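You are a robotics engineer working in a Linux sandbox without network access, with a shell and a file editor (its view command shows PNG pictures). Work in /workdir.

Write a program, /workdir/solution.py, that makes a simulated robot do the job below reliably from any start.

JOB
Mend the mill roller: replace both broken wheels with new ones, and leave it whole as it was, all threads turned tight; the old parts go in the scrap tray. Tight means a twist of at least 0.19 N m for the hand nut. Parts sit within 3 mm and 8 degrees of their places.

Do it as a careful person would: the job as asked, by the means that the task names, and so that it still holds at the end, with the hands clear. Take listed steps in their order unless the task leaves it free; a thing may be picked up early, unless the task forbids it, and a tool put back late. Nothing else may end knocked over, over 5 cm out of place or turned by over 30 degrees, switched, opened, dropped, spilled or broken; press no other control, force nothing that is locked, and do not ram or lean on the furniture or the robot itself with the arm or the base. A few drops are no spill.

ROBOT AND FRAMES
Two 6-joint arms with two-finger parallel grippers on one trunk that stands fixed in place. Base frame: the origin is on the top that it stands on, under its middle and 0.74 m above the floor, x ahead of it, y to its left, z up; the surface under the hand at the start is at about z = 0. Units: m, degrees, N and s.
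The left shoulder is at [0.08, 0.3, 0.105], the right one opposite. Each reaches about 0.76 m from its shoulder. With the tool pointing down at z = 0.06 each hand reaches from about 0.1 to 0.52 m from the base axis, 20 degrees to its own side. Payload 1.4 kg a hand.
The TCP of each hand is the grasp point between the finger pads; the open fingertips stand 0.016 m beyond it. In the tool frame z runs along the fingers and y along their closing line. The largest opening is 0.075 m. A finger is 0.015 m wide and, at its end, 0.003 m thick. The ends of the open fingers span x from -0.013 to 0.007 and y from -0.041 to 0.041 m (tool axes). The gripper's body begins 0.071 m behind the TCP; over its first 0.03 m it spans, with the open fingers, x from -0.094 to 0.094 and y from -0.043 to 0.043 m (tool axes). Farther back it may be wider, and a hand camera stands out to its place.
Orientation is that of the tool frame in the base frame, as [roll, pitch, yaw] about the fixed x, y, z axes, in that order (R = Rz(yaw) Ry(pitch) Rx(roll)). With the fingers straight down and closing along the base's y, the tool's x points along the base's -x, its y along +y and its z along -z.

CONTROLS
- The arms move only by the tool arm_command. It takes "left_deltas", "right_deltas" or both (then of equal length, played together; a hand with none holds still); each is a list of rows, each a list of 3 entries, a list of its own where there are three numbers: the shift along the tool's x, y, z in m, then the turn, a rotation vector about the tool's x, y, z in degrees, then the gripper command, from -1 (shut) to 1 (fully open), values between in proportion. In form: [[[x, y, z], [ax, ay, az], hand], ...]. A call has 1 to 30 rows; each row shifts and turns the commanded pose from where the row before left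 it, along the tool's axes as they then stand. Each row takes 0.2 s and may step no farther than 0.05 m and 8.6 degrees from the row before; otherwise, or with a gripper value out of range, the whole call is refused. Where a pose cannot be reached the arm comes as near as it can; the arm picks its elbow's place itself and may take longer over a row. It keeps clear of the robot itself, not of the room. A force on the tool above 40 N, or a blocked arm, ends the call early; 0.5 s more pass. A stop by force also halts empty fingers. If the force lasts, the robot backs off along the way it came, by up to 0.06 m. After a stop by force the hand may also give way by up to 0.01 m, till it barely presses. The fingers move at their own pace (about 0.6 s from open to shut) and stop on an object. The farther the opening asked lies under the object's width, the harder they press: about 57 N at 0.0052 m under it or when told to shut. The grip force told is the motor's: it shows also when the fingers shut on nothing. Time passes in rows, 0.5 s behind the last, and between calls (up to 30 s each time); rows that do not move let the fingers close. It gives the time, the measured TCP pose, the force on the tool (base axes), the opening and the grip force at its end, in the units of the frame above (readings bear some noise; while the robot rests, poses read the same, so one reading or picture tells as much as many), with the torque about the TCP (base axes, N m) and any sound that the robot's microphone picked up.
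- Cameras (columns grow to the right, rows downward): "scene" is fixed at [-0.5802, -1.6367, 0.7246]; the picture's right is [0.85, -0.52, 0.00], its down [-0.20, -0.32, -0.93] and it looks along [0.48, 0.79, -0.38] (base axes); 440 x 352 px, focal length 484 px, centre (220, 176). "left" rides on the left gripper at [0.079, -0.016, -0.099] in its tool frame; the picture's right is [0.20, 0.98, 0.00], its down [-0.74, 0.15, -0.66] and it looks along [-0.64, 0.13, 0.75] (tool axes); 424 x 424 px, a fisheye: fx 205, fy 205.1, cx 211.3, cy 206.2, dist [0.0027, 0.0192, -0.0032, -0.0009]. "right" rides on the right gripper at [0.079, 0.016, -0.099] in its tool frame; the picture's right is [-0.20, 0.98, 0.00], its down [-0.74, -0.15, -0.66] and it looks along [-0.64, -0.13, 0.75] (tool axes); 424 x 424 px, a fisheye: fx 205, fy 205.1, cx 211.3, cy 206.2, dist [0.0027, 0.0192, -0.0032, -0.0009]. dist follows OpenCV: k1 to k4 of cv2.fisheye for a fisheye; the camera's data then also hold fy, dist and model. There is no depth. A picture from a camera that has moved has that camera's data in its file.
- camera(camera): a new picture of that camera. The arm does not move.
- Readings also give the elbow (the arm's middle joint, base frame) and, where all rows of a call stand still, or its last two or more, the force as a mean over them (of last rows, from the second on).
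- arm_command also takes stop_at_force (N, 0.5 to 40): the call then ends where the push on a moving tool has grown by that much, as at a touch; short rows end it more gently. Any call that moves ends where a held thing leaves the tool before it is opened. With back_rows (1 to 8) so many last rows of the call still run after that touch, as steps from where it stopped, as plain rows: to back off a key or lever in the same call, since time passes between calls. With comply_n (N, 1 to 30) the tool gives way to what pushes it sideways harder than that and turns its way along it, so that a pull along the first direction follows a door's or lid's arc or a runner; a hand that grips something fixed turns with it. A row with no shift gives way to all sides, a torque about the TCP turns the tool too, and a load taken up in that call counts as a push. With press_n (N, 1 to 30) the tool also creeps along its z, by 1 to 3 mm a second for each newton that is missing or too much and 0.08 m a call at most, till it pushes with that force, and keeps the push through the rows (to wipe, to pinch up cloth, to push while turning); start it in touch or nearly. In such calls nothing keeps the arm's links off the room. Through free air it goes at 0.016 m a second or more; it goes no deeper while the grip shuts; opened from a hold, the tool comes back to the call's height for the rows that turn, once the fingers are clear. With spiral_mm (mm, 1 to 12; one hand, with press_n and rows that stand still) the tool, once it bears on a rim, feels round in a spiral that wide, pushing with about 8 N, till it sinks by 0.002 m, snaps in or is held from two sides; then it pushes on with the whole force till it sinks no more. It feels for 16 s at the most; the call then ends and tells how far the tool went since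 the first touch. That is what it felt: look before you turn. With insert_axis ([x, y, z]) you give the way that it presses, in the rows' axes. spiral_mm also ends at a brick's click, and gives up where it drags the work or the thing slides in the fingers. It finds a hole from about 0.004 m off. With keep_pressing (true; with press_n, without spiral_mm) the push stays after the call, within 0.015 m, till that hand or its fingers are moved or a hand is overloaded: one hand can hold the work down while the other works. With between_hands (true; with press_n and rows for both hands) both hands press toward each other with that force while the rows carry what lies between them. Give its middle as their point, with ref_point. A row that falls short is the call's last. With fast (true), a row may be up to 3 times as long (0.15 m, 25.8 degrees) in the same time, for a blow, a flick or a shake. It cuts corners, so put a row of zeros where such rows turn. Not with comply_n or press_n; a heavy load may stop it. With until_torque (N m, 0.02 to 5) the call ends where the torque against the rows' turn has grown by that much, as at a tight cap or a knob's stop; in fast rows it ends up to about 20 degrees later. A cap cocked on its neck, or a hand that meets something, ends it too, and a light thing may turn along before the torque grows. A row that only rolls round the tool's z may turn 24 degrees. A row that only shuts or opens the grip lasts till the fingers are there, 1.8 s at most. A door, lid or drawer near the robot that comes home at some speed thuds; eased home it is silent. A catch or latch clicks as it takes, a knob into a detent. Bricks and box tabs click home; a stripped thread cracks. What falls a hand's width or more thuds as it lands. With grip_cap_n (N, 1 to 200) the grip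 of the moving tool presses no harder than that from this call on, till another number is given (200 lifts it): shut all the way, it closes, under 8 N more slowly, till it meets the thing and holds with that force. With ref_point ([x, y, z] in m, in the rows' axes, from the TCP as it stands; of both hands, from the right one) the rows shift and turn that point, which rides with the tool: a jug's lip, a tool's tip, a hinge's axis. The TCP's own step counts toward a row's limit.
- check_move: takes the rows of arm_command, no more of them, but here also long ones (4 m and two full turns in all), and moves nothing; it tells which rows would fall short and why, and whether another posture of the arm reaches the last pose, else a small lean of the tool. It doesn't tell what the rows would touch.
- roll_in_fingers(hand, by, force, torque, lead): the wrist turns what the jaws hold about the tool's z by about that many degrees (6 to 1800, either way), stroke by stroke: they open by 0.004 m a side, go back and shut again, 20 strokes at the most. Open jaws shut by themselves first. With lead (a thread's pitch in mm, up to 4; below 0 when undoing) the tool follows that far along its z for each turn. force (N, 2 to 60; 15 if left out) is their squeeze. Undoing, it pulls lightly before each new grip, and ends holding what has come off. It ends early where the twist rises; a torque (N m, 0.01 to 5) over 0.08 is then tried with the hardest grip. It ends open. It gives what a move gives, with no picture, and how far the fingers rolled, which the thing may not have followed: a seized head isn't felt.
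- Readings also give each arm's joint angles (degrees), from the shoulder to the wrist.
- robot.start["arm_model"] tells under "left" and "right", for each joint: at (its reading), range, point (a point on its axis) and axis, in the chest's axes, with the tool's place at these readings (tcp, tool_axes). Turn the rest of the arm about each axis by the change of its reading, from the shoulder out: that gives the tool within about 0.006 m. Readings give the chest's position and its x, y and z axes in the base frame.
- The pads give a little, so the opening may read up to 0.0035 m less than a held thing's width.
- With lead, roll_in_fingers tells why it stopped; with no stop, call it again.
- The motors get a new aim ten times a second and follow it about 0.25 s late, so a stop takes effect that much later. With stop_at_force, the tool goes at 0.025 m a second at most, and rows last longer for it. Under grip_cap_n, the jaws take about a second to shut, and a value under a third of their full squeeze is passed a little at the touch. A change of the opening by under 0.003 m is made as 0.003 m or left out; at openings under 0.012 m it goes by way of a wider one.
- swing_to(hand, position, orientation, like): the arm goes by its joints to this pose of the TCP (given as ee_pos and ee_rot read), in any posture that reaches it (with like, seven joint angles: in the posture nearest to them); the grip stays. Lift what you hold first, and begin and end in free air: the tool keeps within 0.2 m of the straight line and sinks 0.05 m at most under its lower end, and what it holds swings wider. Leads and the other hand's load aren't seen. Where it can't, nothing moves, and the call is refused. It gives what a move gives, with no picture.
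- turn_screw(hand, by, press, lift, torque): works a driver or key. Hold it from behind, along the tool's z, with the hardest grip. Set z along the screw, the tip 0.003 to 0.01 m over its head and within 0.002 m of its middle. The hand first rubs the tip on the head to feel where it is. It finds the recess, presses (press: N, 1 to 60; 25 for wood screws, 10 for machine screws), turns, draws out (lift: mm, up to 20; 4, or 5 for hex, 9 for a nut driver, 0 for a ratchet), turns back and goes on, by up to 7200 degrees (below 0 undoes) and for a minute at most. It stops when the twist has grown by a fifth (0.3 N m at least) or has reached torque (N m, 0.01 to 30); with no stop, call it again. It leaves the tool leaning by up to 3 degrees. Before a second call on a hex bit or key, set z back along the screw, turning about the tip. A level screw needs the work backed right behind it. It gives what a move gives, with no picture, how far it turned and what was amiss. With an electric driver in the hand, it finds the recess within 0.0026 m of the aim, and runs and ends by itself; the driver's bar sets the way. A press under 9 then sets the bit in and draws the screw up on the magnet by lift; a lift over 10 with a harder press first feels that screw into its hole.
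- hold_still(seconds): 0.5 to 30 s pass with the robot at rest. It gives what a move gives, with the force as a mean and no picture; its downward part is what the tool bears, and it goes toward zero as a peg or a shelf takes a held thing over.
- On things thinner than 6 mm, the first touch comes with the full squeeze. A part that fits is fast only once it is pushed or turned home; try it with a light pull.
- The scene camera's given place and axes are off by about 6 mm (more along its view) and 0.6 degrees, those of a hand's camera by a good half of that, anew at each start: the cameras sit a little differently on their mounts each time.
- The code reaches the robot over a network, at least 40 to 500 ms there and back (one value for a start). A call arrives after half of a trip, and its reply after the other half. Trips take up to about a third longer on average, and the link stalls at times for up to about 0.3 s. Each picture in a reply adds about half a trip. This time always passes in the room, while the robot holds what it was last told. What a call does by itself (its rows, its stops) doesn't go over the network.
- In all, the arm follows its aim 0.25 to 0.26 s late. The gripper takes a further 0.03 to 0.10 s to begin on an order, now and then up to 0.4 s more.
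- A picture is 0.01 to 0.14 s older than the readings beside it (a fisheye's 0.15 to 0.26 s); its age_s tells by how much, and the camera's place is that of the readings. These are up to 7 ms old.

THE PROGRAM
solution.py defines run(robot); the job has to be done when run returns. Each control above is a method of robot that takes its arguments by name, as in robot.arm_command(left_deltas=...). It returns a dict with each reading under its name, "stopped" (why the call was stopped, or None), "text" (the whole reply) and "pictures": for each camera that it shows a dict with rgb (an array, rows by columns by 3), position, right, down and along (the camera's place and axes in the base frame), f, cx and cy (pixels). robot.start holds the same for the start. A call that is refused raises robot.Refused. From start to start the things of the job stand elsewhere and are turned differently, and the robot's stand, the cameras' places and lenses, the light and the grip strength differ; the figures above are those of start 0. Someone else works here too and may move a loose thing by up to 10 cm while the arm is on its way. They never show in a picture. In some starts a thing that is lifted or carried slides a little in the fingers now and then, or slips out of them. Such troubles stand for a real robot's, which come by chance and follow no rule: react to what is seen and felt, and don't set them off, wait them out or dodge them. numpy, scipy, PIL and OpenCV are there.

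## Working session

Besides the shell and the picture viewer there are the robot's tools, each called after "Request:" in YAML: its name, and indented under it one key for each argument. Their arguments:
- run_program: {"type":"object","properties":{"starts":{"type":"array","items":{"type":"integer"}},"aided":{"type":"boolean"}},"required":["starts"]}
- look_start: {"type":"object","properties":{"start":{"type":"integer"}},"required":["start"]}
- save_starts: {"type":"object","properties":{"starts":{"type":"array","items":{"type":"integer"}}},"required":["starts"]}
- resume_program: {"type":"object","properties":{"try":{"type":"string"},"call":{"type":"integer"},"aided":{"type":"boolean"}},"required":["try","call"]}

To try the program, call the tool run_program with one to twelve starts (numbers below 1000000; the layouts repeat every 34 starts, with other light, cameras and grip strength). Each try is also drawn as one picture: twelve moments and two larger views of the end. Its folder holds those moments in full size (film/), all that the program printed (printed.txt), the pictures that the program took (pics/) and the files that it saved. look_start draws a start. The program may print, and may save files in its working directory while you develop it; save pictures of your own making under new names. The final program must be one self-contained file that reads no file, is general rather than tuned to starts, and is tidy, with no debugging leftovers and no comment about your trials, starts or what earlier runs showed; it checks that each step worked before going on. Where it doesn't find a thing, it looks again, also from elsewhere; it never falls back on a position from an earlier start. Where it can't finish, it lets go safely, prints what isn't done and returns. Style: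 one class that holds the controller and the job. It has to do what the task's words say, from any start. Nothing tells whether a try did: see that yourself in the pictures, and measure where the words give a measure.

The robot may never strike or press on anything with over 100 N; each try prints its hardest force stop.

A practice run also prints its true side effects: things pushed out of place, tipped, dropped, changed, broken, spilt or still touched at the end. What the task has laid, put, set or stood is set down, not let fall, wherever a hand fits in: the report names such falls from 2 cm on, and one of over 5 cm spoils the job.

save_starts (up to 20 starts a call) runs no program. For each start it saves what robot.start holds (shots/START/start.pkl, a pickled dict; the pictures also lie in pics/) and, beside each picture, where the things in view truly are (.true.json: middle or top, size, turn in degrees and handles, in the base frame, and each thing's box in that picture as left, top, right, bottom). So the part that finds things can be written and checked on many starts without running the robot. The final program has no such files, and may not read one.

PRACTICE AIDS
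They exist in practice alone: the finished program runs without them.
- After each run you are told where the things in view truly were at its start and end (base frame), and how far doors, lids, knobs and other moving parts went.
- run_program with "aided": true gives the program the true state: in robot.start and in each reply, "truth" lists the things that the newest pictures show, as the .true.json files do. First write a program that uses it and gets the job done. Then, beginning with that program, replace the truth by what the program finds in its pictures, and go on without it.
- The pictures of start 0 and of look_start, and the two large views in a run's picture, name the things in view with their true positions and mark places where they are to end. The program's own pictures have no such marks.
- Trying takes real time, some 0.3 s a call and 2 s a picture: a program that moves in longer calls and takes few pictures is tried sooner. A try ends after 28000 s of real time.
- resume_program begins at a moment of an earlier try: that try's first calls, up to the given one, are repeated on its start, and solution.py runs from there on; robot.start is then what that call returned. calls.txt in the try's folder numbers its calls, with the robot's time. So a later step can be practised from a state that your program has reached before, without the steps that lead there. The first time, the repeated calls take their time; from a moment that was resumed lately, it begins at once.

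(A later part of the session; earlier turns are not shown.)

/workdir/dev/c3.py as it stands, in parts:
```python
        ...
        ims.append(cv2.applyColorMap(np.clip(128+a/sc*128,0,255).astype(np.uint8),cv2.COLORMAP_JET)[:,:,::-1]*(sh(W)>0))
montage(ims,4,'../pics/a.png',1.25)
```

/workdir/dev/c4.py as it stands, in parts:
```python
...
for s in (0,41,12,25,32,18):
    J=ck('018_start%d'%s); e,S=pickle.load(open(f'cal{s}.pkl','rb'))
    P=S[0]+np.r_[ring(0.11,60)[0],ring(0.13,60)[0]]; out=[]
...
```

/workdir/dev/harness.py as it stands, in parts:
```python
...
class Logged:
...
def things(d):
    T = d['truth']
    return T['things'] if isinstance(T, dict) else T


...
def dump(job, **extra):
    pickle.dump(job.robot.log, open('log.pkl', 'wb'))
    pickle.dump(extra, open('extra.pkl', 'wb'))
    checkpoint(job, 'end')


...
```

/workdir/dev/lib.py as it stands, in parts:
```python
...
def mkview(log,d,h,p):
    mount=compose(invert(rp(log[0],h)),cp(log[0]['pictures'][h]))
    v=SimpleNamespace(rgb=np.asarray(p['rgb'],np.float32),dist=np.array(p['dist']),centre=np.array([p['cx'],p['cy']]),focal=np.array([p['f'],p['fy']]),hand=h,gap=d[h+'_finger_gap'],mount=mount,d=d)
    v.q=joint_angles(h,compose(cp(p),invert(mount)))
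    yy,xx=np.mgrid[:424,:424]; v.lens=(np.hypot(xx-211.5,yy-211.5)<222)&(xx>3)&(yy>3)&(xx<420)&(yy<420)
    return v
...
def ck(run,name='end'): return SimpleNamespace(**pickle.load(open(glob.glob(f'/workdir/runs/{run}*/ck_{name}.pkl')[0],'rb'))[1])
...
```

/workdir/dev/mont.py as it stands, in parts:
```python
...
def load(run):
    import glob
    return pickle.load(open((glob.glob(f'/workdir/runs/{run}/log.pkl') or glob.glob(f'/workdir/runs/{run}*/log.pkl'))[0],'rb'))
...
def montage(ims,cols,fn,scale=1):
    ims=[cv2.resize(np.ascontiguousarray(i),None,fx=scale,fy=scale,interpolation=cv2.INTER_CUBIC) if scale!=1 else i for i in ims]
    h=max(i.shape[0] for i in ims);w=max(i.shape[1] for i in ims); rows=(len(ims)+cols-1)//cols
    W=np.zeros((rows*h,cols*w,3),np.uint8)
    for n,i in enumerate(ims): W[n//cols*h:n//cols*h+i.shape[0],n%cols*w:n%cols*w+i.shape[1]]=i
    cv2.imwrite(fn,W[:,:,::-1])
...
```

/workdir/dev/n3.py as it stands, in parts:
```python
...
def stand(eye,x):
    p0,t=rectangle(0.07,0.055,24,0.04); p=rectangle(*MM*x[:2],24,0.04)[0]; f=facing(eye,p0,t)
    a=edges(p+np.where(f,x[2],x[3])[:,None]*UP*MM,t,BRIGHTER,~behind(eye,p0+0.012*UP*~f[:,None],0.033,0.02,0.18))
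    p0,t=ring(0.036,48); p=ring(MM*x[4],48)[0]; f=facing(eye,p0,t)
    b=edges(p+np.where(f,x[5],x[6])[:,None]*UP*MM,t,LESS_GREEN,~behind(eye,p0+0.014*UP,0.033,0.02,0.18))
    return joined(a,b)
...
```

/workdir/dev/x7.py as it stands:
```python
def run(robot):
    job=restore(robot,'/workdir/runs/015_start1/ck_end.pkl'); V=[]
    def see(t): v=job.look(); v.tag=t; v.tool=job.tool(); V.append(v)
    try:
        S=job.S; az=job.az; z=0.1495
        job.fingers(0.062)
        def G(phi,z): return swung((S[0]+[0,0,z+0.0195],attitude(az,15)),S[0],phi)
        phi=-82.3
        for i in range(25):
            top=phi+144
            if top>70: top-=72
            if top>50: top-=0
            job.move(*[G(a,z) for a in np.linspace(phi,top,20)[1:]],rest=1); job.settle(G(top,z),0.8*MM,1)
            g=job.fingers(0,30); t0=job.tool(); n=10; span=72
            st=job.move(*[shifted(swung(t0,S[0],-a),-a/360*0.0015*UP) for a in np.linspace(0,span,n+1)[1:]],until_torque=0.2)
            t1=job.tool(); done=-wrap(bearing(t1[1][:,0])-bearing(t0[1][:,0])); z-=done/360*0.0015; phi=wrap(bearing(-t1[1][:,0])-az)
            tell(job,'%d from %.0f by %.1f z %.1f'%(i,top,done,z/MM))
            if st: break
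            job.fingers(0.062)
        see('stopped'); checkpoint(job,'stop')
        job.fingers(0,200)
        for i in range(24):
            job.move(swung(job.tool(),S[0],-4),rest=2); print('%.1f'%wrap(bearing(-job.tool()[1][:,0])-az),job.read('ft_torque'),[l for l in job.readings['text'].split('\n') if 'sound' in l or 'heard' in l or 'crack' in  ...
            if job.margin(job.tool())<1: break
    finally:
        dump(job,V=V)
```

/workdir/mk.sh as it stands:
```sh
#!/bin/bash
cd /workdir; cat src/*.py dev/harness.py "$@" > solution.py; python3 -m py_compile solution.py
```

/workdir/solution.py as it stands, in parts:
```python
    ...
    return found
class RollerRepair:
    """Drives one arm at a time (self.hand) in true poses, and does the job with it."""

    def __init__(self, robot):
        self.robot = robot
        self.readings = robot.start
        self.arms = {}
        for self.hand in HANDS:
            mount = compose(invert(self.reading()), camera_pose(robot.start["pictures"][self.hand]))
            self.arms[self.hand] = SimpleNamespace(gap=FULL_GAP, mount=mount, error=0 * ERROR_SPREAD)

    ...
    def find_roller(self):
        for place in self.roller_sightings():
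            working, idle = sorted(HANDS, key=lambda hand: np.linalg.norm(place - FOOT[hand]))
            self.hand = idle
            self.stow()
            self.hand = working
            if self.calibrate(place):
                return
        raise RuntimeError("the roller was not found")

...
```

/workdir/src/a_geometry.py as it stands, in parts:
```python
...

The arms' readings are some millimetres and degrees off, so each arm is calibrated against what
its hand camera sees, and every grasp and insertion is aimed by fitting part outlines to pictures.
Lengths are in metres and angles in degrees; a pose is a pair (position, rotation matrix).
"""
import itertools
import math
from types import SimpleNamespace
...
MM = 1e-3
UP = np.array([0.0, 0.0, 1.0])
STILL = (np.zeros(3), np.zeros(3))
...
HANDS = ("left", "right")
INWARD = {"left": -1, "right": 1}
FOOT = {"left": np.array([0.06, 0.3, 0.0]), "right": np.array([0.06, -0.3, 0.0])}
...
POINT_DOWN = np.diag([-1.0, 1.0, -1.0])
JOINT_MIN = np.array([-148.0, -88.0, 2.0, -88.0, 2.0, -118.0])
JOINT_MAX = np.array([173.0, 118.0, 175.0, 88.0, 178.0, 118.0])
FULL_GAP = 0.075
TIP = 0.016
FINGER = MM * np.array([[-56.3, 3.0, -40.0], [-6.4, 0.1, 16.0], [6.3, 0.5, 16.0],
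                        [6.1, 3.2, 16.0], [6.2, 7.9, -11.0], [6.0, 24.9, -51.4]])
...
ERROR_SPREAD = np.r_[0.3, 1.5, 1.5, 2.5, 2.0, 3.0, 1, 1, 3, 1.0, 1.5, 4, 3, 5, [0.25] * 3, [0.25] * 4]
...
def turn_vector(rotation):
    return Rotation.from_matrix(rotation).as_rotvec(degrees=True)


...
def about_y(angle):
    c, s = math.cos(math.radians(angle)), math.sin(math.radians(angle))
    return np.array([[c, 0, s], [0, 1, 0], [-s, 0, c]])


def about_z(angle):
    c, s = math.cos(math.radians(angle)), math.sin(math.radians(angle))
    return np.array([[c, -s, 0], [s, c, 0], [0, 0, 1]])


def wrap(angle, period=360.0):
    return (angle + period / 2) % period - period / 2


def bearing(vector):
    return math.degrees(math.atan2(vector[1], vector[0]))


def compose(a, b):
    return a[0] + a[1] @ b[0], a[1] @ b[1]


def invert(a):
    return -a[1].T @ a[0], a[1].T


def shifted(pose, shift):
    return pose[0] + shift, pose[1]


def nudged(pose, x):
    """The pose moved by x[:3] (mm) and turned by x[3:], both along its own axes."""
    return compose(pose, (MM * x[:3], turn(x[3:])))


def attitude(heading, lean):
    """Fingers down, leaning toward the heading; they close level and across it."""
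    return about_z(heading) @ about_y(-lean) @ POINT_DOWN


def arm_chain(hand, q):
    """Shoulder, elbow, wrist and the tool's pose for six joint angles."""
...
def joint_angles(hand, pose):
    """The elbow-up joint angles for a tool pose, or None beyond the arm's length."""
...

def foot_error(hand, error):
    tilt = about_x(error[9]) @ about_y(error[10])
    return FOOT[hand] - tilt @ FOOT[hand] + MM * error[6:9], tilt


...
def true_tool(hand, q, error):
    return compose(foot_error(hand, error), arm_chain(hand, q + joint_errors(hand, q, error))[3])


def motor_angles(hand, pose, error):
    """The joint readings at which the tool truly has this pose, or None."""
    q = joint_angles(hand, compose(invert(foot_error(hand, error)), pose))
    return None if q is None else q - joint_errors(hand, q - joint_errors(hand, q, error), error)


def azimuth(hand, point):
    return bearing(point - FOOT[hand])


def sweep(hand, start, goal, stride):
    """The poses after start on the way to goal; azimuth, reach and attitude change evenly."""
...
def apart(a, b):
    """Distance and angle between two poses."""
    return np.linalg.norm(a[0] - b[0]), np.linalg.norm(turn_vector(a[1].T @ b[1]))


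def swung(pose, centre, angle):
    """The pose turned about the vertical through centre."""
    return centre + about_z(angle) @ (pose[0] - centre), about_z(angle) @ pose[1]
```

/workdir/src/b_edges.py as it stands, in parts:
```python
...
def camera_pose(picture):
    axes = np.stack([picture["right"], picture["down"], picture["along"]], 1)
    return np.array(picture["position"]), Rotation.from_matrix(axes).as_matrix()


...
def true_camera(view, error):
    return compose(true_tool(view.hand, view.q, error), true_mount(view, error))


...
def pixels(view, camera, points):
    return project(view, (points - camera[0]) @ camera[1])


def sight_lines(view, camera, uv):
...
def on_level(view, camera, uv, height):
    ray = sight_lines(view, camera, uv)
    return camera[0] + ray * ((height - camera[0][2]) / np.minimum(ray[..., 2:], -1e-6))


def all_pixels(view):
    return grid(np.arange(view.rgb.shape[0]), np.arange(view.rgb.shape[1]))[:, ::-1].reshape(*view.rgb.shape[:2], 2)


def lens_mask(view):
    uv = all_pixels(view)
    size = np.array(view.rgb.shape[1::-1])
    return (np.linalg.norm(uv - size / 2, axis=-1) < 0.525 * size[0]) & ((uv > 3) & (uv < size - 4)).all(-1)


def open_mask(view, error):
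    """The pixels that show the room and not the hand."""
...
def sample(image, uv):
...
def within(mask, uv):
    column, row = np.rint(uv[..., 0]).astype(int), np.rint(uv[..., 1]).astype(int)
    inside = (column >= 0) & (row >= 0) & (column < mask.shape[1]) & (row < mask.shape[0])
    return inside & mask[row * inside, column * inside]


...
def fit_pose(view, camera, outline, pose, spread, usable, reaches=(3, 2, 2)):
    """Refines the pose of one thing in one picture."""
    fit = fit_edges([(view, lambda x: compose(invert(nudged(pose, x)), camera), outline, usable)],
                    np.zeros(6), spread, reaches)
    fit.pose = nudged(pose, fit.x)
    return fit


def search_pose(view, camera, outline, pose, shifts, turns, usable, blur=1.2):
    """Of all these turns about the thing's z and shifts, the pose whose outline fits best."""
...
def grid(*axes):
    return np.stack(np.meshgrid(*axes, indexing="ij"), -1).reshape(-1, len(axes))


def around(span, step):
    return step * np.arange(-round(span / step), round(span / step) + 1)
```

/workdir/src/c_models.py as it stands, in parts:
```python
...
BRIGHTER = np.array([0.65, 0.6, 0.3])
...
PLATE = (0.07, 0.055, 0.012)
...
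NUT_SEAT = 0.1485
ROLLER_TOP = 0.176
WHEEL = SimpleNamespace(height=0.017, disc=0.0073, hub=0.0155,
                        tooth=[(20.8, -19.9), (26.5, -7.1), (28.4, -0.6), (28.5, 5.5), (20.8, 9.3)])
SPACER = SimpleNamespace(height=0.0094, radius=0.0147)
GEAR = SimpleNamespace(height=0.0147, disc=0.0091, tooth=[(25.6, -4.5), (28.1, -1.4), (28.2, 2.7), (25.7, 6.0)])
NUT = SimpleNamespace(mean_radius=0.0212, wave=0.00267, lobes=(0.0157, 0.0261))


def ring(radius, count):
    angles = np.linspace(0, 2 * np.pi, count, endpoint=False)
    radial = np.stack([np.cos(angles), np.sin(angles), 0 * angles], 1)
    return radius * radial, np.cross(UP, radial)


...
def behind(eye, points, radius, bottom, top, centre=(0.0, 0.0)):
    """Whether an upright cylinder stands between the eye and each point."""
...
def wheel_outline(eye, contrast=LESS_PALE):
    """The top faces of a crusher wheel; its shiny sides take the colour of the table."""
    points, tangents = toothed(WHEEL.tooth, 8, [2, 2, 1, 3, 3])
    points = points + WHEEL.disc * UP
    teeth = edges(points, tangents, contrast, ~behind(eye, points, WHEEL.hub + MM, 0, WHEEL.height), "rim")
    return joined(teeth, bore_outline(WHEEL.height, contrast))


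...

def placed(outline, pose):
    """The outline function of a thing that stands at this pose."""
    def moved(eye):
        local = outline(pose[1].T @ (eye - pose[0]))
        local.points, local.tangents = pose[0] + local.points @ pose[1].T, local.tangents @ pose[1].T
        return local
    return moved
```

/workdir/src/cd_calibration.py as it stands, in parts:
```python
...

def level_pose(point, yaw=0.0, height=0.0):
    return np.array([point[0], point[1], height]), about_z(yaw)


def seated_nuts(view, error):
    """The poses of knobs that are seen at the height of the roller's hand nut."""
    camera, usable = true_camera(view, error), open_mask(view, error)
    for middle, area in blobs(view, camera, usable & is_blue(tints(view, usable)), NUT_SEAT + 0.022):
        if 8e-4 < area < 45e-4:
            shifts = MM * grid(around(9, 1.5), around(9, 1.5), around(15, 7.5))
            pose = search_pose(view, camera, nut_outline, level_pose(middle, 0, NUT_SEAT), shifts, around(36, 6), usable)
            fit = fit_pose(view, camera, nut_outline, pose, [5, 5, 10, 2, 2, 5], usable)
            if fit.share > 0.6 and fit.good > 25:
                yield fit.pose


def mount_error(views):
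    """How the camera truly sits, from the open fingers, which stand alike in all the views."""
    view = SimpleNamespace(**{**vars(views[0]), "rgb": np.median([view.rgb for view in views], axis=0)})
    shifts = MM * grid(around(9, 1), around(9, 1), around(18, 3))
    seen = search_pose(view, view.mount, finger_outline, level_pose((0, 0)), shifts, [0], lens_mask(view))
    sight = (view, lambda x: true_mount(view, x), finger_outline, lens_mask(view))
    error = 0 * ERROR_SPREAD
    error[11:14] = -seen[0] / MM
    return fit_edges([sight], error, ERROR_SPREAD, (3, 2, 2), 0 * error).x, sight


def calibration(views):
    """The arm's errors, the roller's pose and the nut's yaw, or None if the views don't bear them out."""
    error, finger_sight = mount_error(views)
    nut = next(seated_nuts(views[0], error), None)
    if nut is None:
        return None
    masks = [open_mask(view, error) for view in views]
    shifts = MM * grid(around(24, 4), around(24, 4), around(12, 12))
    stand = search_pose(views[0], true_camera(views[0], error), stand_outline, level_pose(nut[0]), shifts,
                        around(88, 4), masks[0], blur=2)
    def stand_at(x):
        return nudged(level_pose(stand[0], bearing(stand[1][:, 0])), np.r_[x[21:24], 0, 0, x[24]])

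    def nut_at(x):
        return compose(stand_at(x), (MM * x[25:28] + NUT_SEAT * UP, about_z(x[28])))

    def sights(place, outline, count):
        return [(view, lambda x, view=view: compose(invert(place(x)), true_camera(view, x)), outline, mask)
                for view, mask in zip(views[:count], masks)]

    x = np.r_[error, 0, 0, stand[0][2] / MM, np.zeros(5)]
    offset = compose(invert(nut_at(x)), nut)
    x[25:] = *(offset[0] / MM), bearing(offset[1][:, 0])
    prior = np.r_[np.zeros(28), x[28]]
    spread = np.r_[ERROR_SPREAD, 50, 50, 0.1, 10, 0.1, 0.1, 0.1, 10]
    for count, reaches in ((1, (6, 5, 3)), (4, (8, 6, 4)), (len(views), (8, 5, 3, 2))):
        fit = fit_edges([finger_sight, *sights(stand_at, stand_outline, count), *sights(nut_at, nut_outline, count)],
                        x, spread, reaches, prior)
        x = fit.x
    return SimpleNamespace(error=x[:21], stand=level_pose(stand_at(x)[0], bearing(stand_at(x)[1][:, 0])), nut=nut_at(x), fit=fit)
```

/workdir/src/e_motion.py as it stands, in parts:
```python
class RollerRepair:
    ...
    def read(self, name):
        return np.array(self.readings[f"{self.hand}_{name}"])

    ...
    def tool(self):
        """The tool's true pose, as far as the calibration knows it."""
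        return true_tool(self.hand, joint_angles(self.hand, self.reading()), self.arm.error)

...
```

```bash
cd /workdir && cat > src/cc_colours.py <<'EOF'


# ---------------------------------------------------------------- colours and kinds of parts

def log_colours(view):
    """Per pixel the logarithms of red/green, blue/green and green."""
    rgb = cv2.GaussianBlur(view.rgb.astype(np.float32), (0, 0), 0.8) + 8
    return np.log(np.dstack([rgb[..., 0] / rgb[..., 1], rgb[..., 2] / rgb[..., 1], rgb[..., 1]]))


def wood_colour(views, error):
    """The colour of the table top, which fills most of what the camera sees steeply below it."""
    seen = np.concatenate([
        log_colours(view)[lens_mask(view) & (sight_lines(view, true_camera(view, error), all_pixels(view))[..., 2] < -0.7)]
        for view in views])
    colour = np.array([0.2, -0.37])
    for tolerance in (0.35, 0.2, 0.1):
        near = np.linalg.norm(seen[:, :2] - colour, axis=1) < tolerance
        colour = np.median(seen[near, :2], axis=0) if near.any() else colour
    return colour


def tints(view, wood):
    """The picture's colours relative to the table top's."""
    tint = log_colours(view) - [*wood, 0]
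    table = lens_mask(view) & (np.abs(tint[..., :2]) < 0.06).all(-1)
    return tint - [0, 0, np.median(tint[table, 2]) if table.any() else 5.0]


def is_table(tint):
    red, blue, bright = np.moveaxis(tint, -1, 0)
    return (blue < 0.11) & (red - blue - 0.2 * np.maximum(bright, -0.3) < 0.19) & (red > -0.25)


def is_blue(tint):
    return tint[..., 1] - tint[..., 0] > 0.85


def is_red(tint):
    return tint[..., 0] > 0.4


def is_silver(tint):
    return (tint[..., 1] > 0.13) & (tint[..., 0] < 0.03) & (tint[..., 2] > -0.55) & ~is_blue(tint)


def is_yellow(tint):
    return (tint[..., 1] < -0.3) & (tint[..., 0] < 0.1)


def is_black(tint):
    return (tint[..., 2] < -0.6) & (tint[..., 1] > 0.1) & (tint[..., 0] < 0.05) & ~is_blue(tint)


def is_rusty(tint):
    return (tint[..., 0] > 0.12) & (tint[..., 2] < -0.4) & (tint[..., 1] < 0.12)


def new_kind(name, outline, colour, period, radius, height, width, grip, ahead=0.0):
    """period: its symmetry; width: where it is held; grip: the fingertips' height above its foot."""
    return SimpleNamespace(**locals())


NEW_WHEEL = new_kind("new wheel", wheel_outline, is_silver, 90, 0.0285, 0.017, 0.0305, 0.0098)
OLD_WHEEL = new_kind("broken wheel", lambda eye: wheel_outline(eye, BRIGHTER), is_rusty, 90, 0.0285, 0.017, 0.0305, 0.0098)
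RING = new_kind("spacer", spacer_outline, is_yellow, 90, 0.015, 0.0098, 0.0285, 0.003)
DRIVE_GEAR = new_kind("gear", gear_outline, is_black, 90, 0.0285, 0.015, 0.0552, 0.0025)
HAND_NUT = new_kind("hand nut", nut_outline, is_blue, 72, 0.024, 0.0275, 0.0473, 0.003, ahead=0.003)
# The parts that come off, from the top down, with the height of each one's seat.
PILE = ((HAND_NUT, NUT_SEAT), (DRIVE_GEAR, 0.133), (RING, 0.123), (OLD_WHEEL, 0.1065), (RING, 0.0965), (OLD_WHEEL, 0.08))


def grasp(kind, pose, heading, lean):
    """The tool pose that holds a part standing at this pose."""
    axes = attitude(heading, lean)
    tips = pose[0] + about_z(heading) @ [kind.ahead, 0, kind.grip + FINGER[2, 0] * math.sin(math.radians(lean))]
    return tips - TIP * axes[:, 2], axes
EOF
python3 - <<'EOF'
s=open('/workdir/src/cd_calibration.py').read()
old=s[s.index("def level_pose("):s.index("def mount_error(")]
new='''def seated_nuts(view, error):
    """Yields the poses of knobs that are seen at the height of the roller's hand nut."""
    camera, usable = true_camera(view, error), open_mask(view, error)
    blue = usable & is_blue(tints(view, wood_colour([view], error)))
    for contour in cv2.findContours(blue.astype(np.uint8), cv2.RETR_EXTERNAL, cv2.CHAIN_APPROX_NONE)[0]:
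        rim = on_level(view, camera, contour[:, 0], NUT_SEAT + 0.022)
        middle, radius = cv2.minEnclosingCircle((rim[:, :2] / MM).astype(np.float32))
        if 16 < radius < 45 and len(rim) > 40:
            for height in (0, -0.02, 0.02):
                start = on_level(view, camera, pixels(view, camera, np.r_[MM * np.array(middle), NUT_SEAT + 0.022]),
                                 NUT_SEAT + 0.022 + height)
                pose = search_pose(view, camera, nut_outline, level_pose(start, 0, NUT_SEAT + height),
                                   MM * grid(around(9, 1.5), around(9, 1.5), around(7, 7)), around(36, 6), usable)
                fit = fit_pose(view, camera, nut_outline, pose, [5, 5, 10, 2, 2, 5], usable)
                if fit.share > 0.6 and fit.good > 25:
                    yield fit.pose
                    break


'''
s=s.replace(old,new)
old=s[s.index("    return SimpleNamespace(error=x[:21]"):]
s=s.replace(old,'''    if min(fit.shares.get(tag, 0) for tag in ("plate", "flange", "nut")) < 0.6:
        return None
    return x[:21], levelled(stand_at(x), 0.0), levelled(nut_at(x), NUT_SEAT)
''')
s=s.replace("nudged(level_pose(stand[0], bearing(stand[1][:, 0])), np.r_","nudged(levelled(stand, 0.0), np.r_").replace("bearing(offset[1][:, 0])","yaw_of(offset)")
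s=s.replace("The arm's errors, the roller's pose and the nut's yaw,","The arm's errors and the poses of the roller and its nut,")
open('/workdir/src/cd_calibration.py','w').write(s)
s=open('/workdir/src/a_geometry.py').read()
s=s.replace('''def attitude(heading, lean):''','''def level_pose(point, yaw=0.0, height=0.0):
    return np.array([point[0], point[1], height]), about_z(yaw)


def yaw_of(pose):
    return bearing(pose[1][:, 0])


def levelled(pose, height=None):
    return level_pose(pose[0], yaw_of(pose), pose[0][2] if height is None else height)


def tilt_of(pose):
    return math.degrees(math.acos(np.clip(pose[1][2, 2], -1, 1)))


def heading_of(tool):
    return bearing(tool[1][:, 1]) - 90


def attitude(heading, lean):''')
open('/workdir/src/a_geometry.py','w').write(s)
s=open('/workdir/src/c_models.py').read()
s=s.replace("ROLLER_TOP = 0.176\n","ROLLER_TOP = 0.176\nSHAFT_TOP = 0.148\nSTUD_TOP = 0.158\nPITCH = 0.0015\nTRAY = (0.08, 0.06, 0.03)\nTRAY_FLOOR = 0.004\n")
s=s[:s.index("def placed(")].rstrip()+"\n"
open('/workdir/src/c_models.py','w').write(s)
EOF
cat > src/d_space.py <<'EOF'


# ---------------------------------------------------------------- the chart of the table top

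CELL = 0.004
REACH = 0.68


def new_chart(centre):
    """What was last seen at each cell of the table's plane, and from where."""
    side = around(REACH, CELL)
    cells = (grid(side, side, [0.0]) + centre).reshape(len(side), len(side), 3)
    return SimpleNamespace(cells=cells, tint=0 * cells, eyes=cells + UP, seen=np.zeros(cells.shape[:2], bool))


def chart_value(chart, layer, points):
    index = np.rint((points[..., :2] - chart.cells[0, 0, :2]) / CELL).astype(int).clip(0, len(layer) - 1)
    return layer[index[..., 0], index[..., 1]]


def lifted_cells(chart, where, height):
    """Where the things that were seen at these cells lie, if they are this high."""
    cells, eyes = chart.cells[where], chart.eyes[where]
    return cells + (eyes - cells) * height / eyes[..., 2:]


def disc(radius):
    return (np.linalg.norm(grid(*[around(radius, CELL)] * 2), axis=1) <= radius).reshape(-1, len(around(radius, CELL)))


def note_view(chart, view, wood, hiders):
    """Enters a picture; hiders are the upright cylinders (centre, radius, bottom, top) in the way."""
    eye = view.camera[0]
    shown = np.linalg.norm(chart.cells - eye, axis=-1) < 2.5 * eye[2]
    shown[shown] = within(view.usable, pixels(view, view.camera, chart.cells[shown]))
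    for centre, *size in hiders:
        shown[shown] = ~behind(eye, chart.cells[shown], *size, centre[:2])
    chart.tint[shown] = sample(tints(view, wood), pixels(view, view.camera, chart.cells[shown]))
    chart.eyes[shown] = eye
    chart.seen |= shown


def update_distances(chart, known):
    """Each cell's distance from anything but bare table, and from big things that aren't known."""
    other = ndimage.binary_opening(chart.seen & ~is_table(chart.tint), np.ones((2, 2)))
    chart.bare = CELL * ndimage.distance_transform_edt(chart.seen & ~other)
    strange = other & ~known & ~is_red(chart.tint)
    core = CELL * ndimage.distance_transform_edt(strange) > 0.04
    big = ndimage.binary_dilation(core, np.ones((3, 3)), 18, strange)
    chart.open = CELL * ndimage.distance_transform_edt(~big) if big.any() else np.ones(big.shape)


def patches(chart, kind, known):
    """The places where the chart shows a patch of this part's colour and size, the likeliest first."""
    counted = (chart.seen & ~known).astype(np.float32)
    coloured = counted * kind.colour(chart.tint)

    def count(layer, radius):
        return cv2.filter2D(layer, -1, disc(radius).astype(np.float32))

    inner, outer = (kind.radius,), (kind.radius + 0.035, kind.radius + 0.018)
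    inside = count(coloured, *inner) / np.maximum(count(counted, *inner), 0.6 * disc(*inner).sum())
    outside = ((count(coloured, outer[0]) - count(coloured, outer[1]))
               / (count(counted, outer[0]) - count(counted, outer[1]) + 1))
    score = cv2.GaussianBlur(inside - 2 * outside, (0, 0), 1)
    peaks = (score == ndimage.maximum_filter(score, 11)) & (score > 0.25)
    return list(lifted_cells(chart, peaks, 0.6 * kind.height)[np.argsort(-score[peaks])])


def tray_pose(chart):
    labels, count = ndimage.label(ndimage.binary_opening(chart.seen & is_red(chart.tint), np.ones((2, 2))))
    for label in range(1, count + 1):
        if (labels == label).sum() * CELL ** 2 > 0.01:
            foot, rim = (cv2.convexHull((lifted_cells(chart, labels == label, height)[:, :2] / MM).astype(np.float32))
                         for height in (0, TRAY[2]))
            middle, size, yaw = cv2.minAreaRect(cv2.intersectConvexConvex(foot, rim)[1])
            if np.abs(MM * np.sort(size)[::-1] - 2 * np.array(TRAY[:2])).max() < 0.02:
                return level_pose(MM * np.array(middle), yaw + 90 * (size[0] < size[1]))
    return None


# ---------------------------------------------------------------- room for the arm

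# Spheres (x, y, z, radius in mm, tool axes) that cover a shut finger and the rest of the hand.
FINGER_SPHERES = MM * np.array([[4, 2, 14, 2], [-4, 2, 14, 2], [2, 3, 2, 4], [-14, 2, 2, 3], [0, 4, -12, 6],
                                [-26, 3, -12, 4], [-2, 8, -28, 8], [-38, 4, -26, 5], [-4, 14, -48, 11],
                                [-28, 8, -48, 11], [-50, 4, -44, 8], [-4, 14, -64, 11]])
BODY_SPHERES = MM * np.array([*([x, y, -86, 15] for x in (-79, -50, -20, 10, 35) for y in (-28, 0, 28)),
                              [-44, 0, -125, 45], [-44, 0, -170, 45], [45, 0, -125, 20]])
CAMERA_RADIUS = 0.022
LINK_RADIUS = 0.04
# How far an unknown thing may overhang its foot, by height; none stands higher than the last one.
OVERHANG = ((0.0, 0.14, 0.16, 0.2, 0.27, 0.3), (0.0, 0.07, 0.07, 0.0, 0.0, -0.1))


def block(pose, radius, top, half=(0.0, 0.0)):
    """An upright box with rounded corners that stands on the table."""
    return [*pose[0][:2], *pose[1][:2, 0], *half, radius, top]


def block_distances(points, blocks):
    """The distance of each point from the nearest of the blocks."""
    x, y, cosine, sine, half_x, half_y, radius, top = np.array(blocks).T
    dx, dy = points[:, :1] - x, points[:, 1:2] - y
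    aside = np.hypot(np.maximum(np.abs(cosine * dx + sine * dy) - half_x, 0),
                     np.maximum(np.abs(cosine * dy - sine * dx) - half_y, 0)) - radius
    above = points[:, 2:] - top
    return np.where((aside > 0) & (above > 0), np.hypot(aside, above), np.maximum(aside, above)).min(1)


POLE = [block(level_pose((0, 0)), 0.052, 0.06), block(level_pose((0, 0)), 0.045, 0.11),
        block(level_pose((-0.07, 0)), 0.025, 1.0, (0.065, 0))]
EOF
cat > dev/k2.py <<'EOF'
from lib import *
import time
ims=[]
for s in (0,41,12,25,32,18):
    J=ck('018_start%d'%s); e,S=pickle.load(open(f'cal{s}.pkl','rb'))
    t=time.time(); wood=wood_colour(J.views,e); ch=new_chart(FOOT['right'])
    hid=[(S[0],0.034,0,0.18),(FOOT['right'],0.06,0,0.3),(FOOT['left'],0.06,0,0.3),(np.zeros(2),0.055,0,0.11),(np.array([-0.03,0]),0.05,0,0.3)]
    for v in J.views+J.more:
        v.camera=true_camera(v,e); v.usable=open_mask(v,e); note_view(ch,v,wood,hid)
    B=[block(S,0.003,0.012,PLATE[:2])]+[block(level_pose(FOOT[h]),0.012,0.01,(0.036,0.1)) for h in HANDS]+POLE
    known=(block_distances(ch.cells.reshape(-1,3),B)<0).reshape(ch.seen.shape)
    update_distances(ch,known); P=patches(ch,NEW_WHEEL,known); T=tray_pose(ch)
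    print(s,np.round(P,3).tolist(),T and (T[0][:2].round(3),round(yaw_of(T))),[np.round(patches(ch,k,known),2).tolist() for k in (OLD_WHEEL,RING,DRIVE_GEAR,HAND_NUT)],round(time.time()-t,1))
    im=np.zeros((*known.shape,3),np.uint8); im[ch.seen]=(90,90,90); im[ch.bare>0]=(200,170,110); im[ch.bare>0.05]=(230,220,150); im[ch.open==0]=(200,0,0); im[known]=(0,0,200); im[ch.seen&~known&is_silver(ch.tint)&(ch.open>0)]=255
    ims.append(im[::-1,::-1])
montage(ims,3,'../pics/a.png',1.4)
EOF
cd dev; python3 k2.py; python3 - <<'EOF'
from lib import *
for s in (0,2,41,12,25,32,17,18):
    J=ck('018_start%d'%s)
    print(s,[[(p[0]/MM).round().tolist() for p in seated_nuts(v,np.zeros(21))] for v,_,_ in J.seen])
EOF
```

```text
0 [[0.253, -0.334, 0.01], [0.342, -0.009, 0.01], [0.033, 0.09, 0.01], [0.229, -0.842, 0.01], [0.325, -0.753, 0.01], [0.152, -0.004, 0.01]] (array([ 0.203, -0.499]), 90) [[[0.43, 0.31, 0.01], [0.18, -0.59, 0.01], [0.61, 0.19, 0.01], [-0.07, 0.25, 0.01], [0.53, 0.19, 0.01], [0.24, -0.59, 0.01], [0.46, 0.17, 0.01], [0.62, 0.28, 0.01], [0.18, -0.42, 0.01], [0.23, -0.42, 0.01]], [], [[0.38, -0.53, 0.01], [0.35, -0.68, 0.01], [0.4, -0.77, 0.01], [-0.07, 0.32, 0.01], [0.1, -0.39, 0.01]], [[0.37, -0.71, 0.02]]] 1.4
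41 [[0.17, 0.2, 0.01], [0.062, -0.081, 0.01]] None [[], [], [[0.58, 0.04, 0.01]], []] 1.2
12 [[0.359, -0.787, 0.01], [0.269, 0.073, 0.01], [0.418, 0.019, 0.01], [0.72, 0.038, 0.01], [0.429, -0.473, 0.01]] (array([ 0.201, -0.446]), 90) [[[0.45, 0.22, 0.01], [0.24, -0.54, 0.01], [0.17, -0.37, 0.01], [0.17, -0.54, 0.01], [0.22, -0.37, 0.01]], [], [[0.46, -0.23, 0.01], [-0.23, 0.32, 0.01], [0.53, -0.41, 0.01], [0.69, 0.1, 0.01], [0.45, -0.38, 0.01], [0.5, -0.47, 0.01], [0.72, 0.23, 0.01], [-0.08, 0.31, 0.01]], [[0.47, -0.41, 0.02]]] 1.3
25 [[0.271, 0.193, 0.01], [0.193, -0.026, 0.01], [0.263, -0.838, 0.01], [0.328, -0.706, 0.01], [0.352, -0.308, 0.01]] (array([ 0.194, -0.499]), 90) [[[-0.08, 0.27, 0.01], [0.17, -0.59, 0.01], [0.23, -0.59, 0.01], [0.17, -0.42, 0.01]], [], [[0.36, -0.47, 0.01], [0.39, -0.72, 0.01], [0.34, -0.63, 0.01], [0.69, -0.14, 0.01], [0.68, 0.03, 0.01], [0.45, -0.3, 0.01], [0.68, -0.06, 0.01]], [[0.36, -0.66, 0.02]]] 1.3
32 [[0.14, 0.186, 0.01], [0.013, -0.107, 0.01], [0.243, -0.849, 0.01], [0.359, -0.528, 0.01], [0.721, -0.009, 0.01]] (array([ 0.185, -0.497]), 90) [[[0.16, -0.59, 0.01], [0.17, -0.42, 0.01], [0.21, -0.59, 0.01], [0.21, -0.42, 0.01]], [], [[0.68, -0.09, 0.01], [-0.09, 0.31, 0.01], [0.68, 0.17, 0.01], [0.42, -0.3, 0.01], [0.44, -0.51, 0.01], [0.68, 0.05, 0.01], [0.39, -0.46, 0.01], [0.6, -0.69, 0.01]], [[0.41, -0.48, 0.02], [0.48, -0.18, 0.02]]] 1.3
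18 [[0.136, -0.207, 0.01], [0.271, -0.036, 0.01], [0.345, -0.342, 0.01], [0.72, -0.439, 0.01], [0.41, -0.423, 0.01], [0.603, -0.633, 0.01], [0.271, -0.365, 0.01], [0.718, -0.254, 0.01], [0.72, 0.083, 0.01]] (array([ 0.163, -0.516]), 101) [[[0.52, 0.18, 0.01], [0.16, -0.44, 0.01], [0.15, -0.61, 0.01], [0.58, 0.18, 0.01]], [], [[0.33, -0.41, 0.01], [0.68, 0.16, 0.01], [0.67, 0.03, 0.01], [0.68, -0.34, 0.01], [0.66, -0.19, 0.01], [0.67, -0.43, 0.01], [0.66, -0.09, 0.01], [0.67, -0.28, 0.01]], []] 1.3
0 [[[225.0, -215.0, 127.0]], [], [[243.0, -214.0, 135.0]]]
2 [[], [[187.0, 164.0, 141.0]], [], [[192.0, 180.0, 131.0]], [], [], [], []]
41 [[[117.0, -197.0, 144.0]], [], [[115.0, -202.0, 143.0]], []]
12 [[[219.0, -165.0, 129.0]]]
25 [[[220.0, -209.0, 135.0]], [], [[231.0, -216.0, 137.0]]]
32 [[[228.0, -208.0, 134.0]]]
17 [[], [[197.0, 156.0, 138.0]], [], [[192.0, 163.0, 135.0]], [], [[190.0, 174.0, 136.0]], [], []]
18 [[[215.0, -204.0, 144.0]]]
```

View /workdir/pics/a.png

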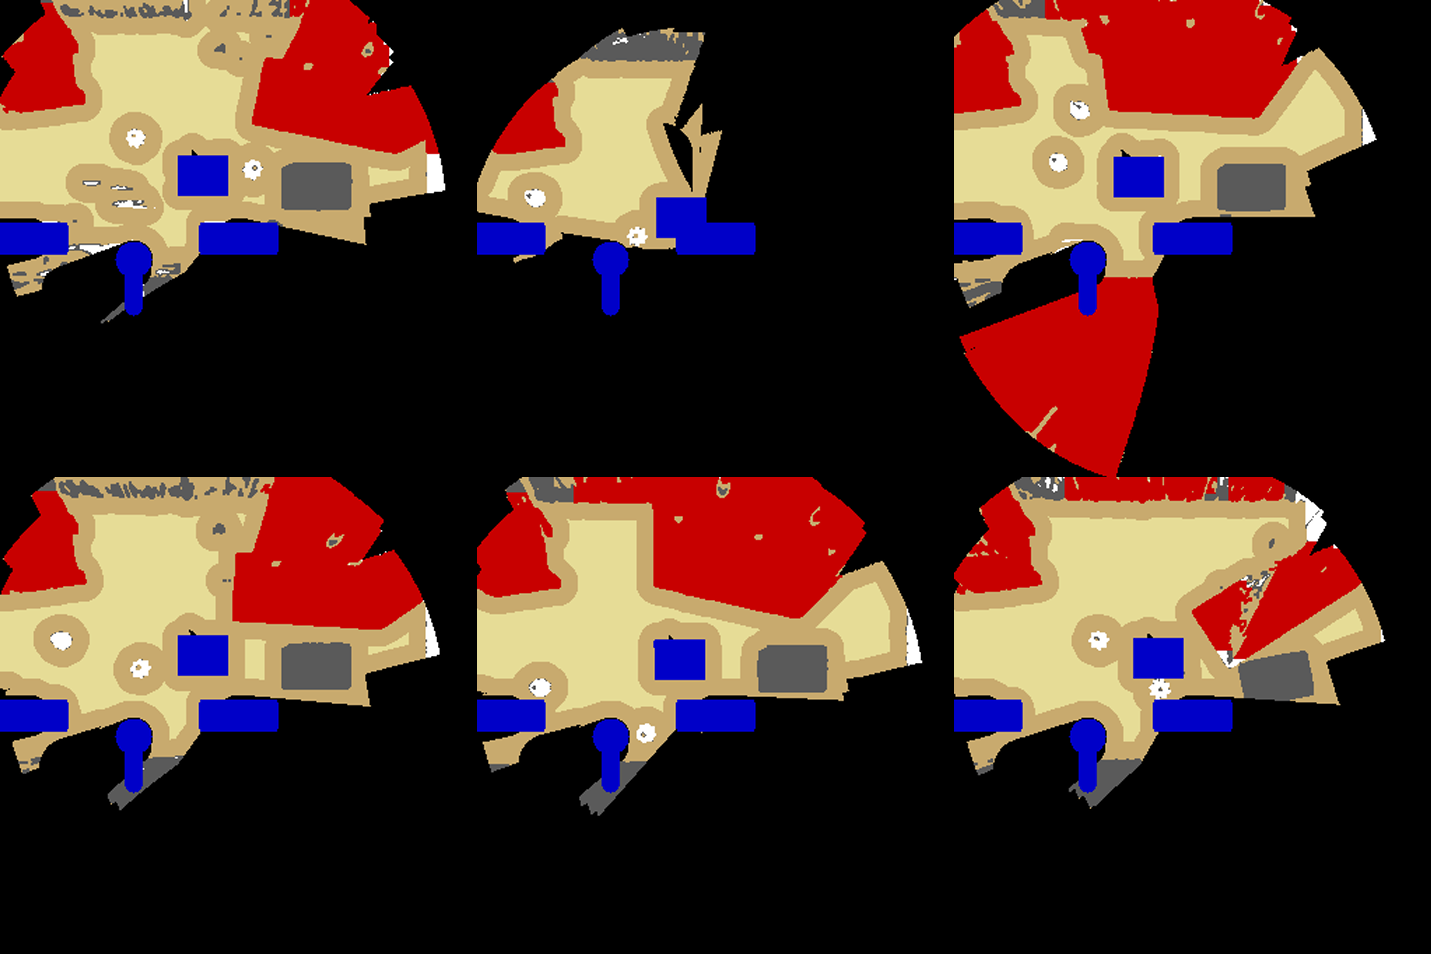

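```bash
cd /workdir && python3 - <<'EOF'
s=open('/workdir/src/d_space.py').read()
old=s[s.index("def patches("):s.index("def tray_pose(")]
new='''def patches(chart, kind, known):
    """The places where the chart shows a lone patch of this part's colour and size, the likeliest first."""
    counted = chart.seen & ~known
    inner, outer = disc(kind.radius), disc(kind.radius + 0.034)
    outer &= np.pad(~disc(kind.radius + 0.018), (len(outer) - len(disc(kind.radius + 0.018))) // 2, constant_values=True)

    def share(mask, kernel, least):
        hits, total = (cv2.filter2D(layer.astype(np.float32), -1, kernel.astype(np.float32))
                       for layer in (counted & mask, counted))
        return hits / np.maximum(total, least * kernel.sum())

    background = share(is_table(chart.tint) | is_red(chart.tint), outer, 0.3)
    score = cv2.GaussianBlur(share(kind.colour(chart.tint), inner, 0.7) + background - 1, (0, 0), 1)
    peaks = (score == ndimage.maximum_filter(score, 13)) & (score > 0.25) & (chart.open > 0)
    return list(lifted_cells(chart, peaks, 0.6 * kind.height)[np.argsort(-score[peaks])])


'''
s=s.replace(old,new)
open('/workdir/src/d_space.py','w').write(s)
EOF
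sed -i "s/(FOOT\['right'\],0.06,0,0.3)/(FOOT['right'],0.055,0,0.16)/" dev/k2.py; cd dev; python3 k2.py
cd /workdir; cat > src/e_motion.py <<'EOF'


# ---------------------------------------------------------------- the controller and the job

class RollerRepair:
    """Does the job with one arm (self.hand), which it drives in true poses.

    A step that went wrong but can be tried again raises InterruptedError, one that can't RuntimeError.
    """

    def __init__(self, robot):
        self.robot = robot
        self.readings = robot.start
        self.arms = {}
        for self.hand in HANDS:
            mount = compose(invert(self.reading()), camera_pose(robot.start["pictures"][self.hand]))
            self.arms[self.hand] = SimpleNamespace(gap=FULL_GAP, mount=mount, error=0 * ERROR_SPREAD)
        self.roller = self.tray = self.chart = self.wood = self.held = None
        self.parts = []

    # ------------------------------------------------------------ motion

    @property
    def arm(self):
        return self.arms[self.hand]

    def read(self, name):
        return np.array(self.readings[f"{self.hand}_{name}"])

    def reading(self):
        return self.read("ee_pos"), Rotation.from_euler("xyz", self.read("ee_rot"), degrees=True).as_matrix()

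    def tool(self):
        """The tool's true pose, as far as the calibration knows it."""
        return true_tool(self.hand, joint_angles(self.hand, self.reading()), self.arm.error)

    def motor_pose(self, pose):
        """What the readings show when the tool truly has this pose."""
        q = motor_angles(self.hand, pose, self.arm.error)
        if q is None:
            raise InterruptedError("a pose is out of reach")
        return arm_chain(self.hand, q)[3]

    def rows(self, steps):
        grip = float(np.clip(2 * self.arm.gap / FULL_GAP - 1, -1, 1))
        return [[list(map(float, shift)), list(map(float, spin)), grip] for shift, spin in steps]

    def send(self, steps, **options):
        """Plays (shift, turn) steps with the present opening; tells why they were stopped, if so."""
        rows = self.rows(steps)
        for first in range(0, len(rows), 30):
            self.readings = self.robot.arm_command(**{f"{self.hand}_deltas": rows[first:first + 30]}, **options)
            if self.held and self.read("finger_gap") < 0.024:
                self.held.pose, name, self.held = None, self.held.kind.name, None
                raise InterruptedError(f"the {name} slipped out of the fingers")
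            if self.readings["stopped"]:
                return self.readings["stopped"]
        return None

    def steps(self, poses, stride=0.03):
        corners = [self.tool(), *poses]
        path = [self.reading()] + [self.motor_pose(pose) for start, goal in zip(corners, poses)
                                   for pose in sweep(self.hand, start, goal, stride)]
        moves = [compose(invert(before), after) for before, after in zip(path, path[1:])]
        return [(shift, turn_vector(spin)) for shift, spin in moves]

    def move(self, *poses, stride=0.03, rest=0):
        """Moves through the poses, then stands still for rest rows."""
        stopped = self.send(self.steps(poses, stride) + [STILL] * rest)
        if stopped:
            raise InterruptedError(stopped)

    def rise(self, height, **options):
        self.move(shifted(self.tool(), height * UP), **options)

    def settle(self, pose, tolerance=0.5 * MM, tries=3):
        """Takes out what friction and sag leave between the tool and the pose."""
        for _ in range(tries):
            distance, angle = apart(self.tool(), pose)
            if distance < tolerance and angle < tolerance / MM:
                break
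            self.move(pose, rest=1)

    def press(self, force, rows=8, **options):
        """Creeps straight down until the tool bears on something with this force."""
        way = compose(invert(self.reading()), self.motor_pose(shifted(self.tool(), -0.02 * UP)))[0]
        self.send([STILL] * rows, press_n=force, insert_axis=(way / np.linalg.norm(way)).tolist(), **options)

    def fingers(self, gap, force=200):
        self.arm.gap = min(gap, FULL_GAP)
        self.send([STILL] * 2, grip_cap_n=force)
        return float(self.read("finger_gap"))

    def perch(self, direction, radius, height, roll=0, least_lean=15):
        """A pose in the air, given round the arm's foot, that leans as little as the wrist allows."""
        for lean in range(least_lean, 50, 2):
            pose = (FOOT[self.hand] + about_z(direction) @ [radius, 0, height],
                    about_z(direction) @ about_y(-lean) @ about_z(roll) @ POINT_DOWN)
            if joint_margin(motor_angles(self.hand, pose, self.arm.error)) > 4:
                break
        return pose

    # ------------------------------------------------------------ keeping clear

    def flat_blocks(self):
        return POLE + [block(self.roller, 0.003, PLATE[2], PLATE[:2]),
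                       *(block(level_pose(FOOT[hand]), 0.012, 0.005, (0.036, 0.1)) for hand in HANDS)]

    def blocks(self, spare=()):
        """The known obstacles, without the parts, roller or tray that are to be touched."""
        def counts(thing):
            return not any(thing is other for other in spare)

        blocks = self.flat_blocks() + [block(level_pose(FOOT[hand]), *((0.05, 0.15) if hand == self.hand else (0.08, 1.0)))
                                       for hand in HANDS]
        if counts(self.roller):
            blocks += [block(self.roller, 0.012, STUD_TOP), block(self.roller, 0.029, PILE[-1][1])]
        if self.tray is not None and counts(self.tray):
            blocks.append(block(self.tray, 0, TRAY[2], TRAY[:2]))
        return blocks + [block(part.pose, part.kind.radius, part.pose[0][2] + part.kind.height) for part in self.parts
                         if part.pose is not None and part is not self.held and counts(part)
                         and (counts(self.roller) or not self.is_mounted(part))]

    def is_mounted(self, part):
        return (part is not self.held and part.pose is not None
                and np.linalg.norm((part.pose[0] - self.roller[0])[:2]) < 0.005)

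    def risk(self, pose, blocks, gap=None):
        """Grows as the arm comes near its joint limits, known obstacles or big unknown things."""
        q = motor_angles(self.hand, pose, self.arm.error)
        margin = joint_margin(q)
        if margin < 1:
            return math.inf
        shoulder, elbow, wrist, _ = arm_chain(self.hand, q)
        finger = FINGER_SPHERES + [0, (self.read("finger_gap") if gap is None else gap) / 2, 0, 0]
        spheres = [[*self.arm.mount[0], CAMERA_RADIUS], *BODY_SPHERES, *finger, *finger * [1, -1, 1, 1]]
        if self.held:
            points = ring(self.held.kind.radius - 0.004, 8)[0] + 0.004 * UP
            spheres += [[*self.held.hold[0] + self.held.hold[1] @ point, 0.004] for point in points]
        spheres = np.array(spheres)
        links = np.concatenate([np.linspace(shoulder, elbow, 5)[3:], np.linspace(elbow, wrist, 4)[1:]])
        points = np.concatenate([pose[0] + spheres[:, :3] @ pose[1].T, links])
        radii = np.r_[spheres[:, 3], [LINK_RADIUS] * len(links)]
        upper_arm = np.linspace(shoulder, elbow, 14)
        known = min((block_distances(points, blocks) - radii).min(), points[0, 2] - CAMERA_RADIUS,
                    np.linalg.norm(upper_arm - points[0], axis=1).min() - CAMERA_RADIUS - 0.03)
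        unknown = (chart_value(self.chart, self.chart.open, points) - radii
                   - np.interp(points[:, 2] - radii / 2, *OVERHANG)).min()
        return (max(0, 8 - margin) ** 2 / 16 + max(0, 2.5 - known / 0.01) ** 2 + 1000 * (known < 0)
                + max(0, 1 - unknown / 0.02) ** 2)

    def travel(self, goal, spare=(), rest=2):
        """Goes to the goal by the quickest of the safe ways over a few poses above both ends."""
        nodes, blocks = [self.tool(), goal], self.blocks(spare)
        for pose in nodes[:2]:
            direction, radius = azimuth(self.hand, pose[0]), np.linalg.norm((pose[0] - FOOT[self.hand])[:2])
            nodes += [shifted(pose, rise * UP) for rise in (0.05, 0.215 - pose[0][2]) if rise > 0.02]
            nodes += [self.perch(direction, reach, height)
                      for reach in (0.17, 0.3, min(radius, 0.42)) for height in (0.13, 0.235)]
        nodes = nodes[:2] + [pose for pose in nodes[2:] if self.risk(pose, blocks) < 1000]

        def least(a, b):
            distance, angle = apart(nodes[a], nodes[b])
            return max(distance / 0.03, angle / 7.5)

        queue, done = [(0.0, 0.0, True, [0])], set()
        while queue:
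            _, cost, checked, path = heapq.heappop(queue)
            if path[-1] in done:
                continue
            if not checked:
                poses = sweep(self.hand, nodes[path[-2]], nodes[path[-1]], 0.02)
                cost += sum(0.67 + self.risk(pose, blocks) for pose in poses) + 0.5
                if cost < math.inf:
                    heapq.heappush(queue, (cost + least(path[-1], 1), cost, True, path))
            elif path[-1] == 1:
                return self.move(*(nodes[index] for index in path[1:]), rest=rest)
            else:
                done.add(path[-1])
                for index in set(range(len(nodes))) - done:
                    heapq.heappush(queue, (cost + least(path[-1], index) + least(index, 1), cost, False, path + [index]))
        raise InterruptedError("no way leads to a pose")

    def strain(self, pose, blocks, gap, lift):
        """How bad a place to work at this is, with the way up from it."""
        roll = wrap(heading_of(pose) - azimuth(self.hand, pose[0]))
        if abs(roll) > 115:
            return math.inf
        return (roll / 40) ** 2 + sum(self.risk(shifted(pose, rise * UP), blocks, gap) for rise in (0, lift))
EOF
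python3 - <<'EOF'
s=open('/workdir/src/a_geometry.py').read()
s=s.replace("import itertools\n","import heapq\nimport itertools\n")
s=s.replace('''def foot_error(''','''def joint_margin(q):
    """Degrees left to the nearest joint limit."""
    return -math.inf if q is None else min((q - JOINT_MIN).min(), (JOINT_MAX - q).min())


def foot_error(''')
open('/workdir/src/a_geometry.py','w').write(s)
EOF
cat > src/f_seeing.py <<'EOF'

    # ------------------------------------------------------------ seeing

    def look(self):
        picture = self.robot.camera(camera=self.hand)["pictures"][self.hand]
        q = joint_angles(self.hand, compose(camera_pose(picture), invert(self.arm.mount)))
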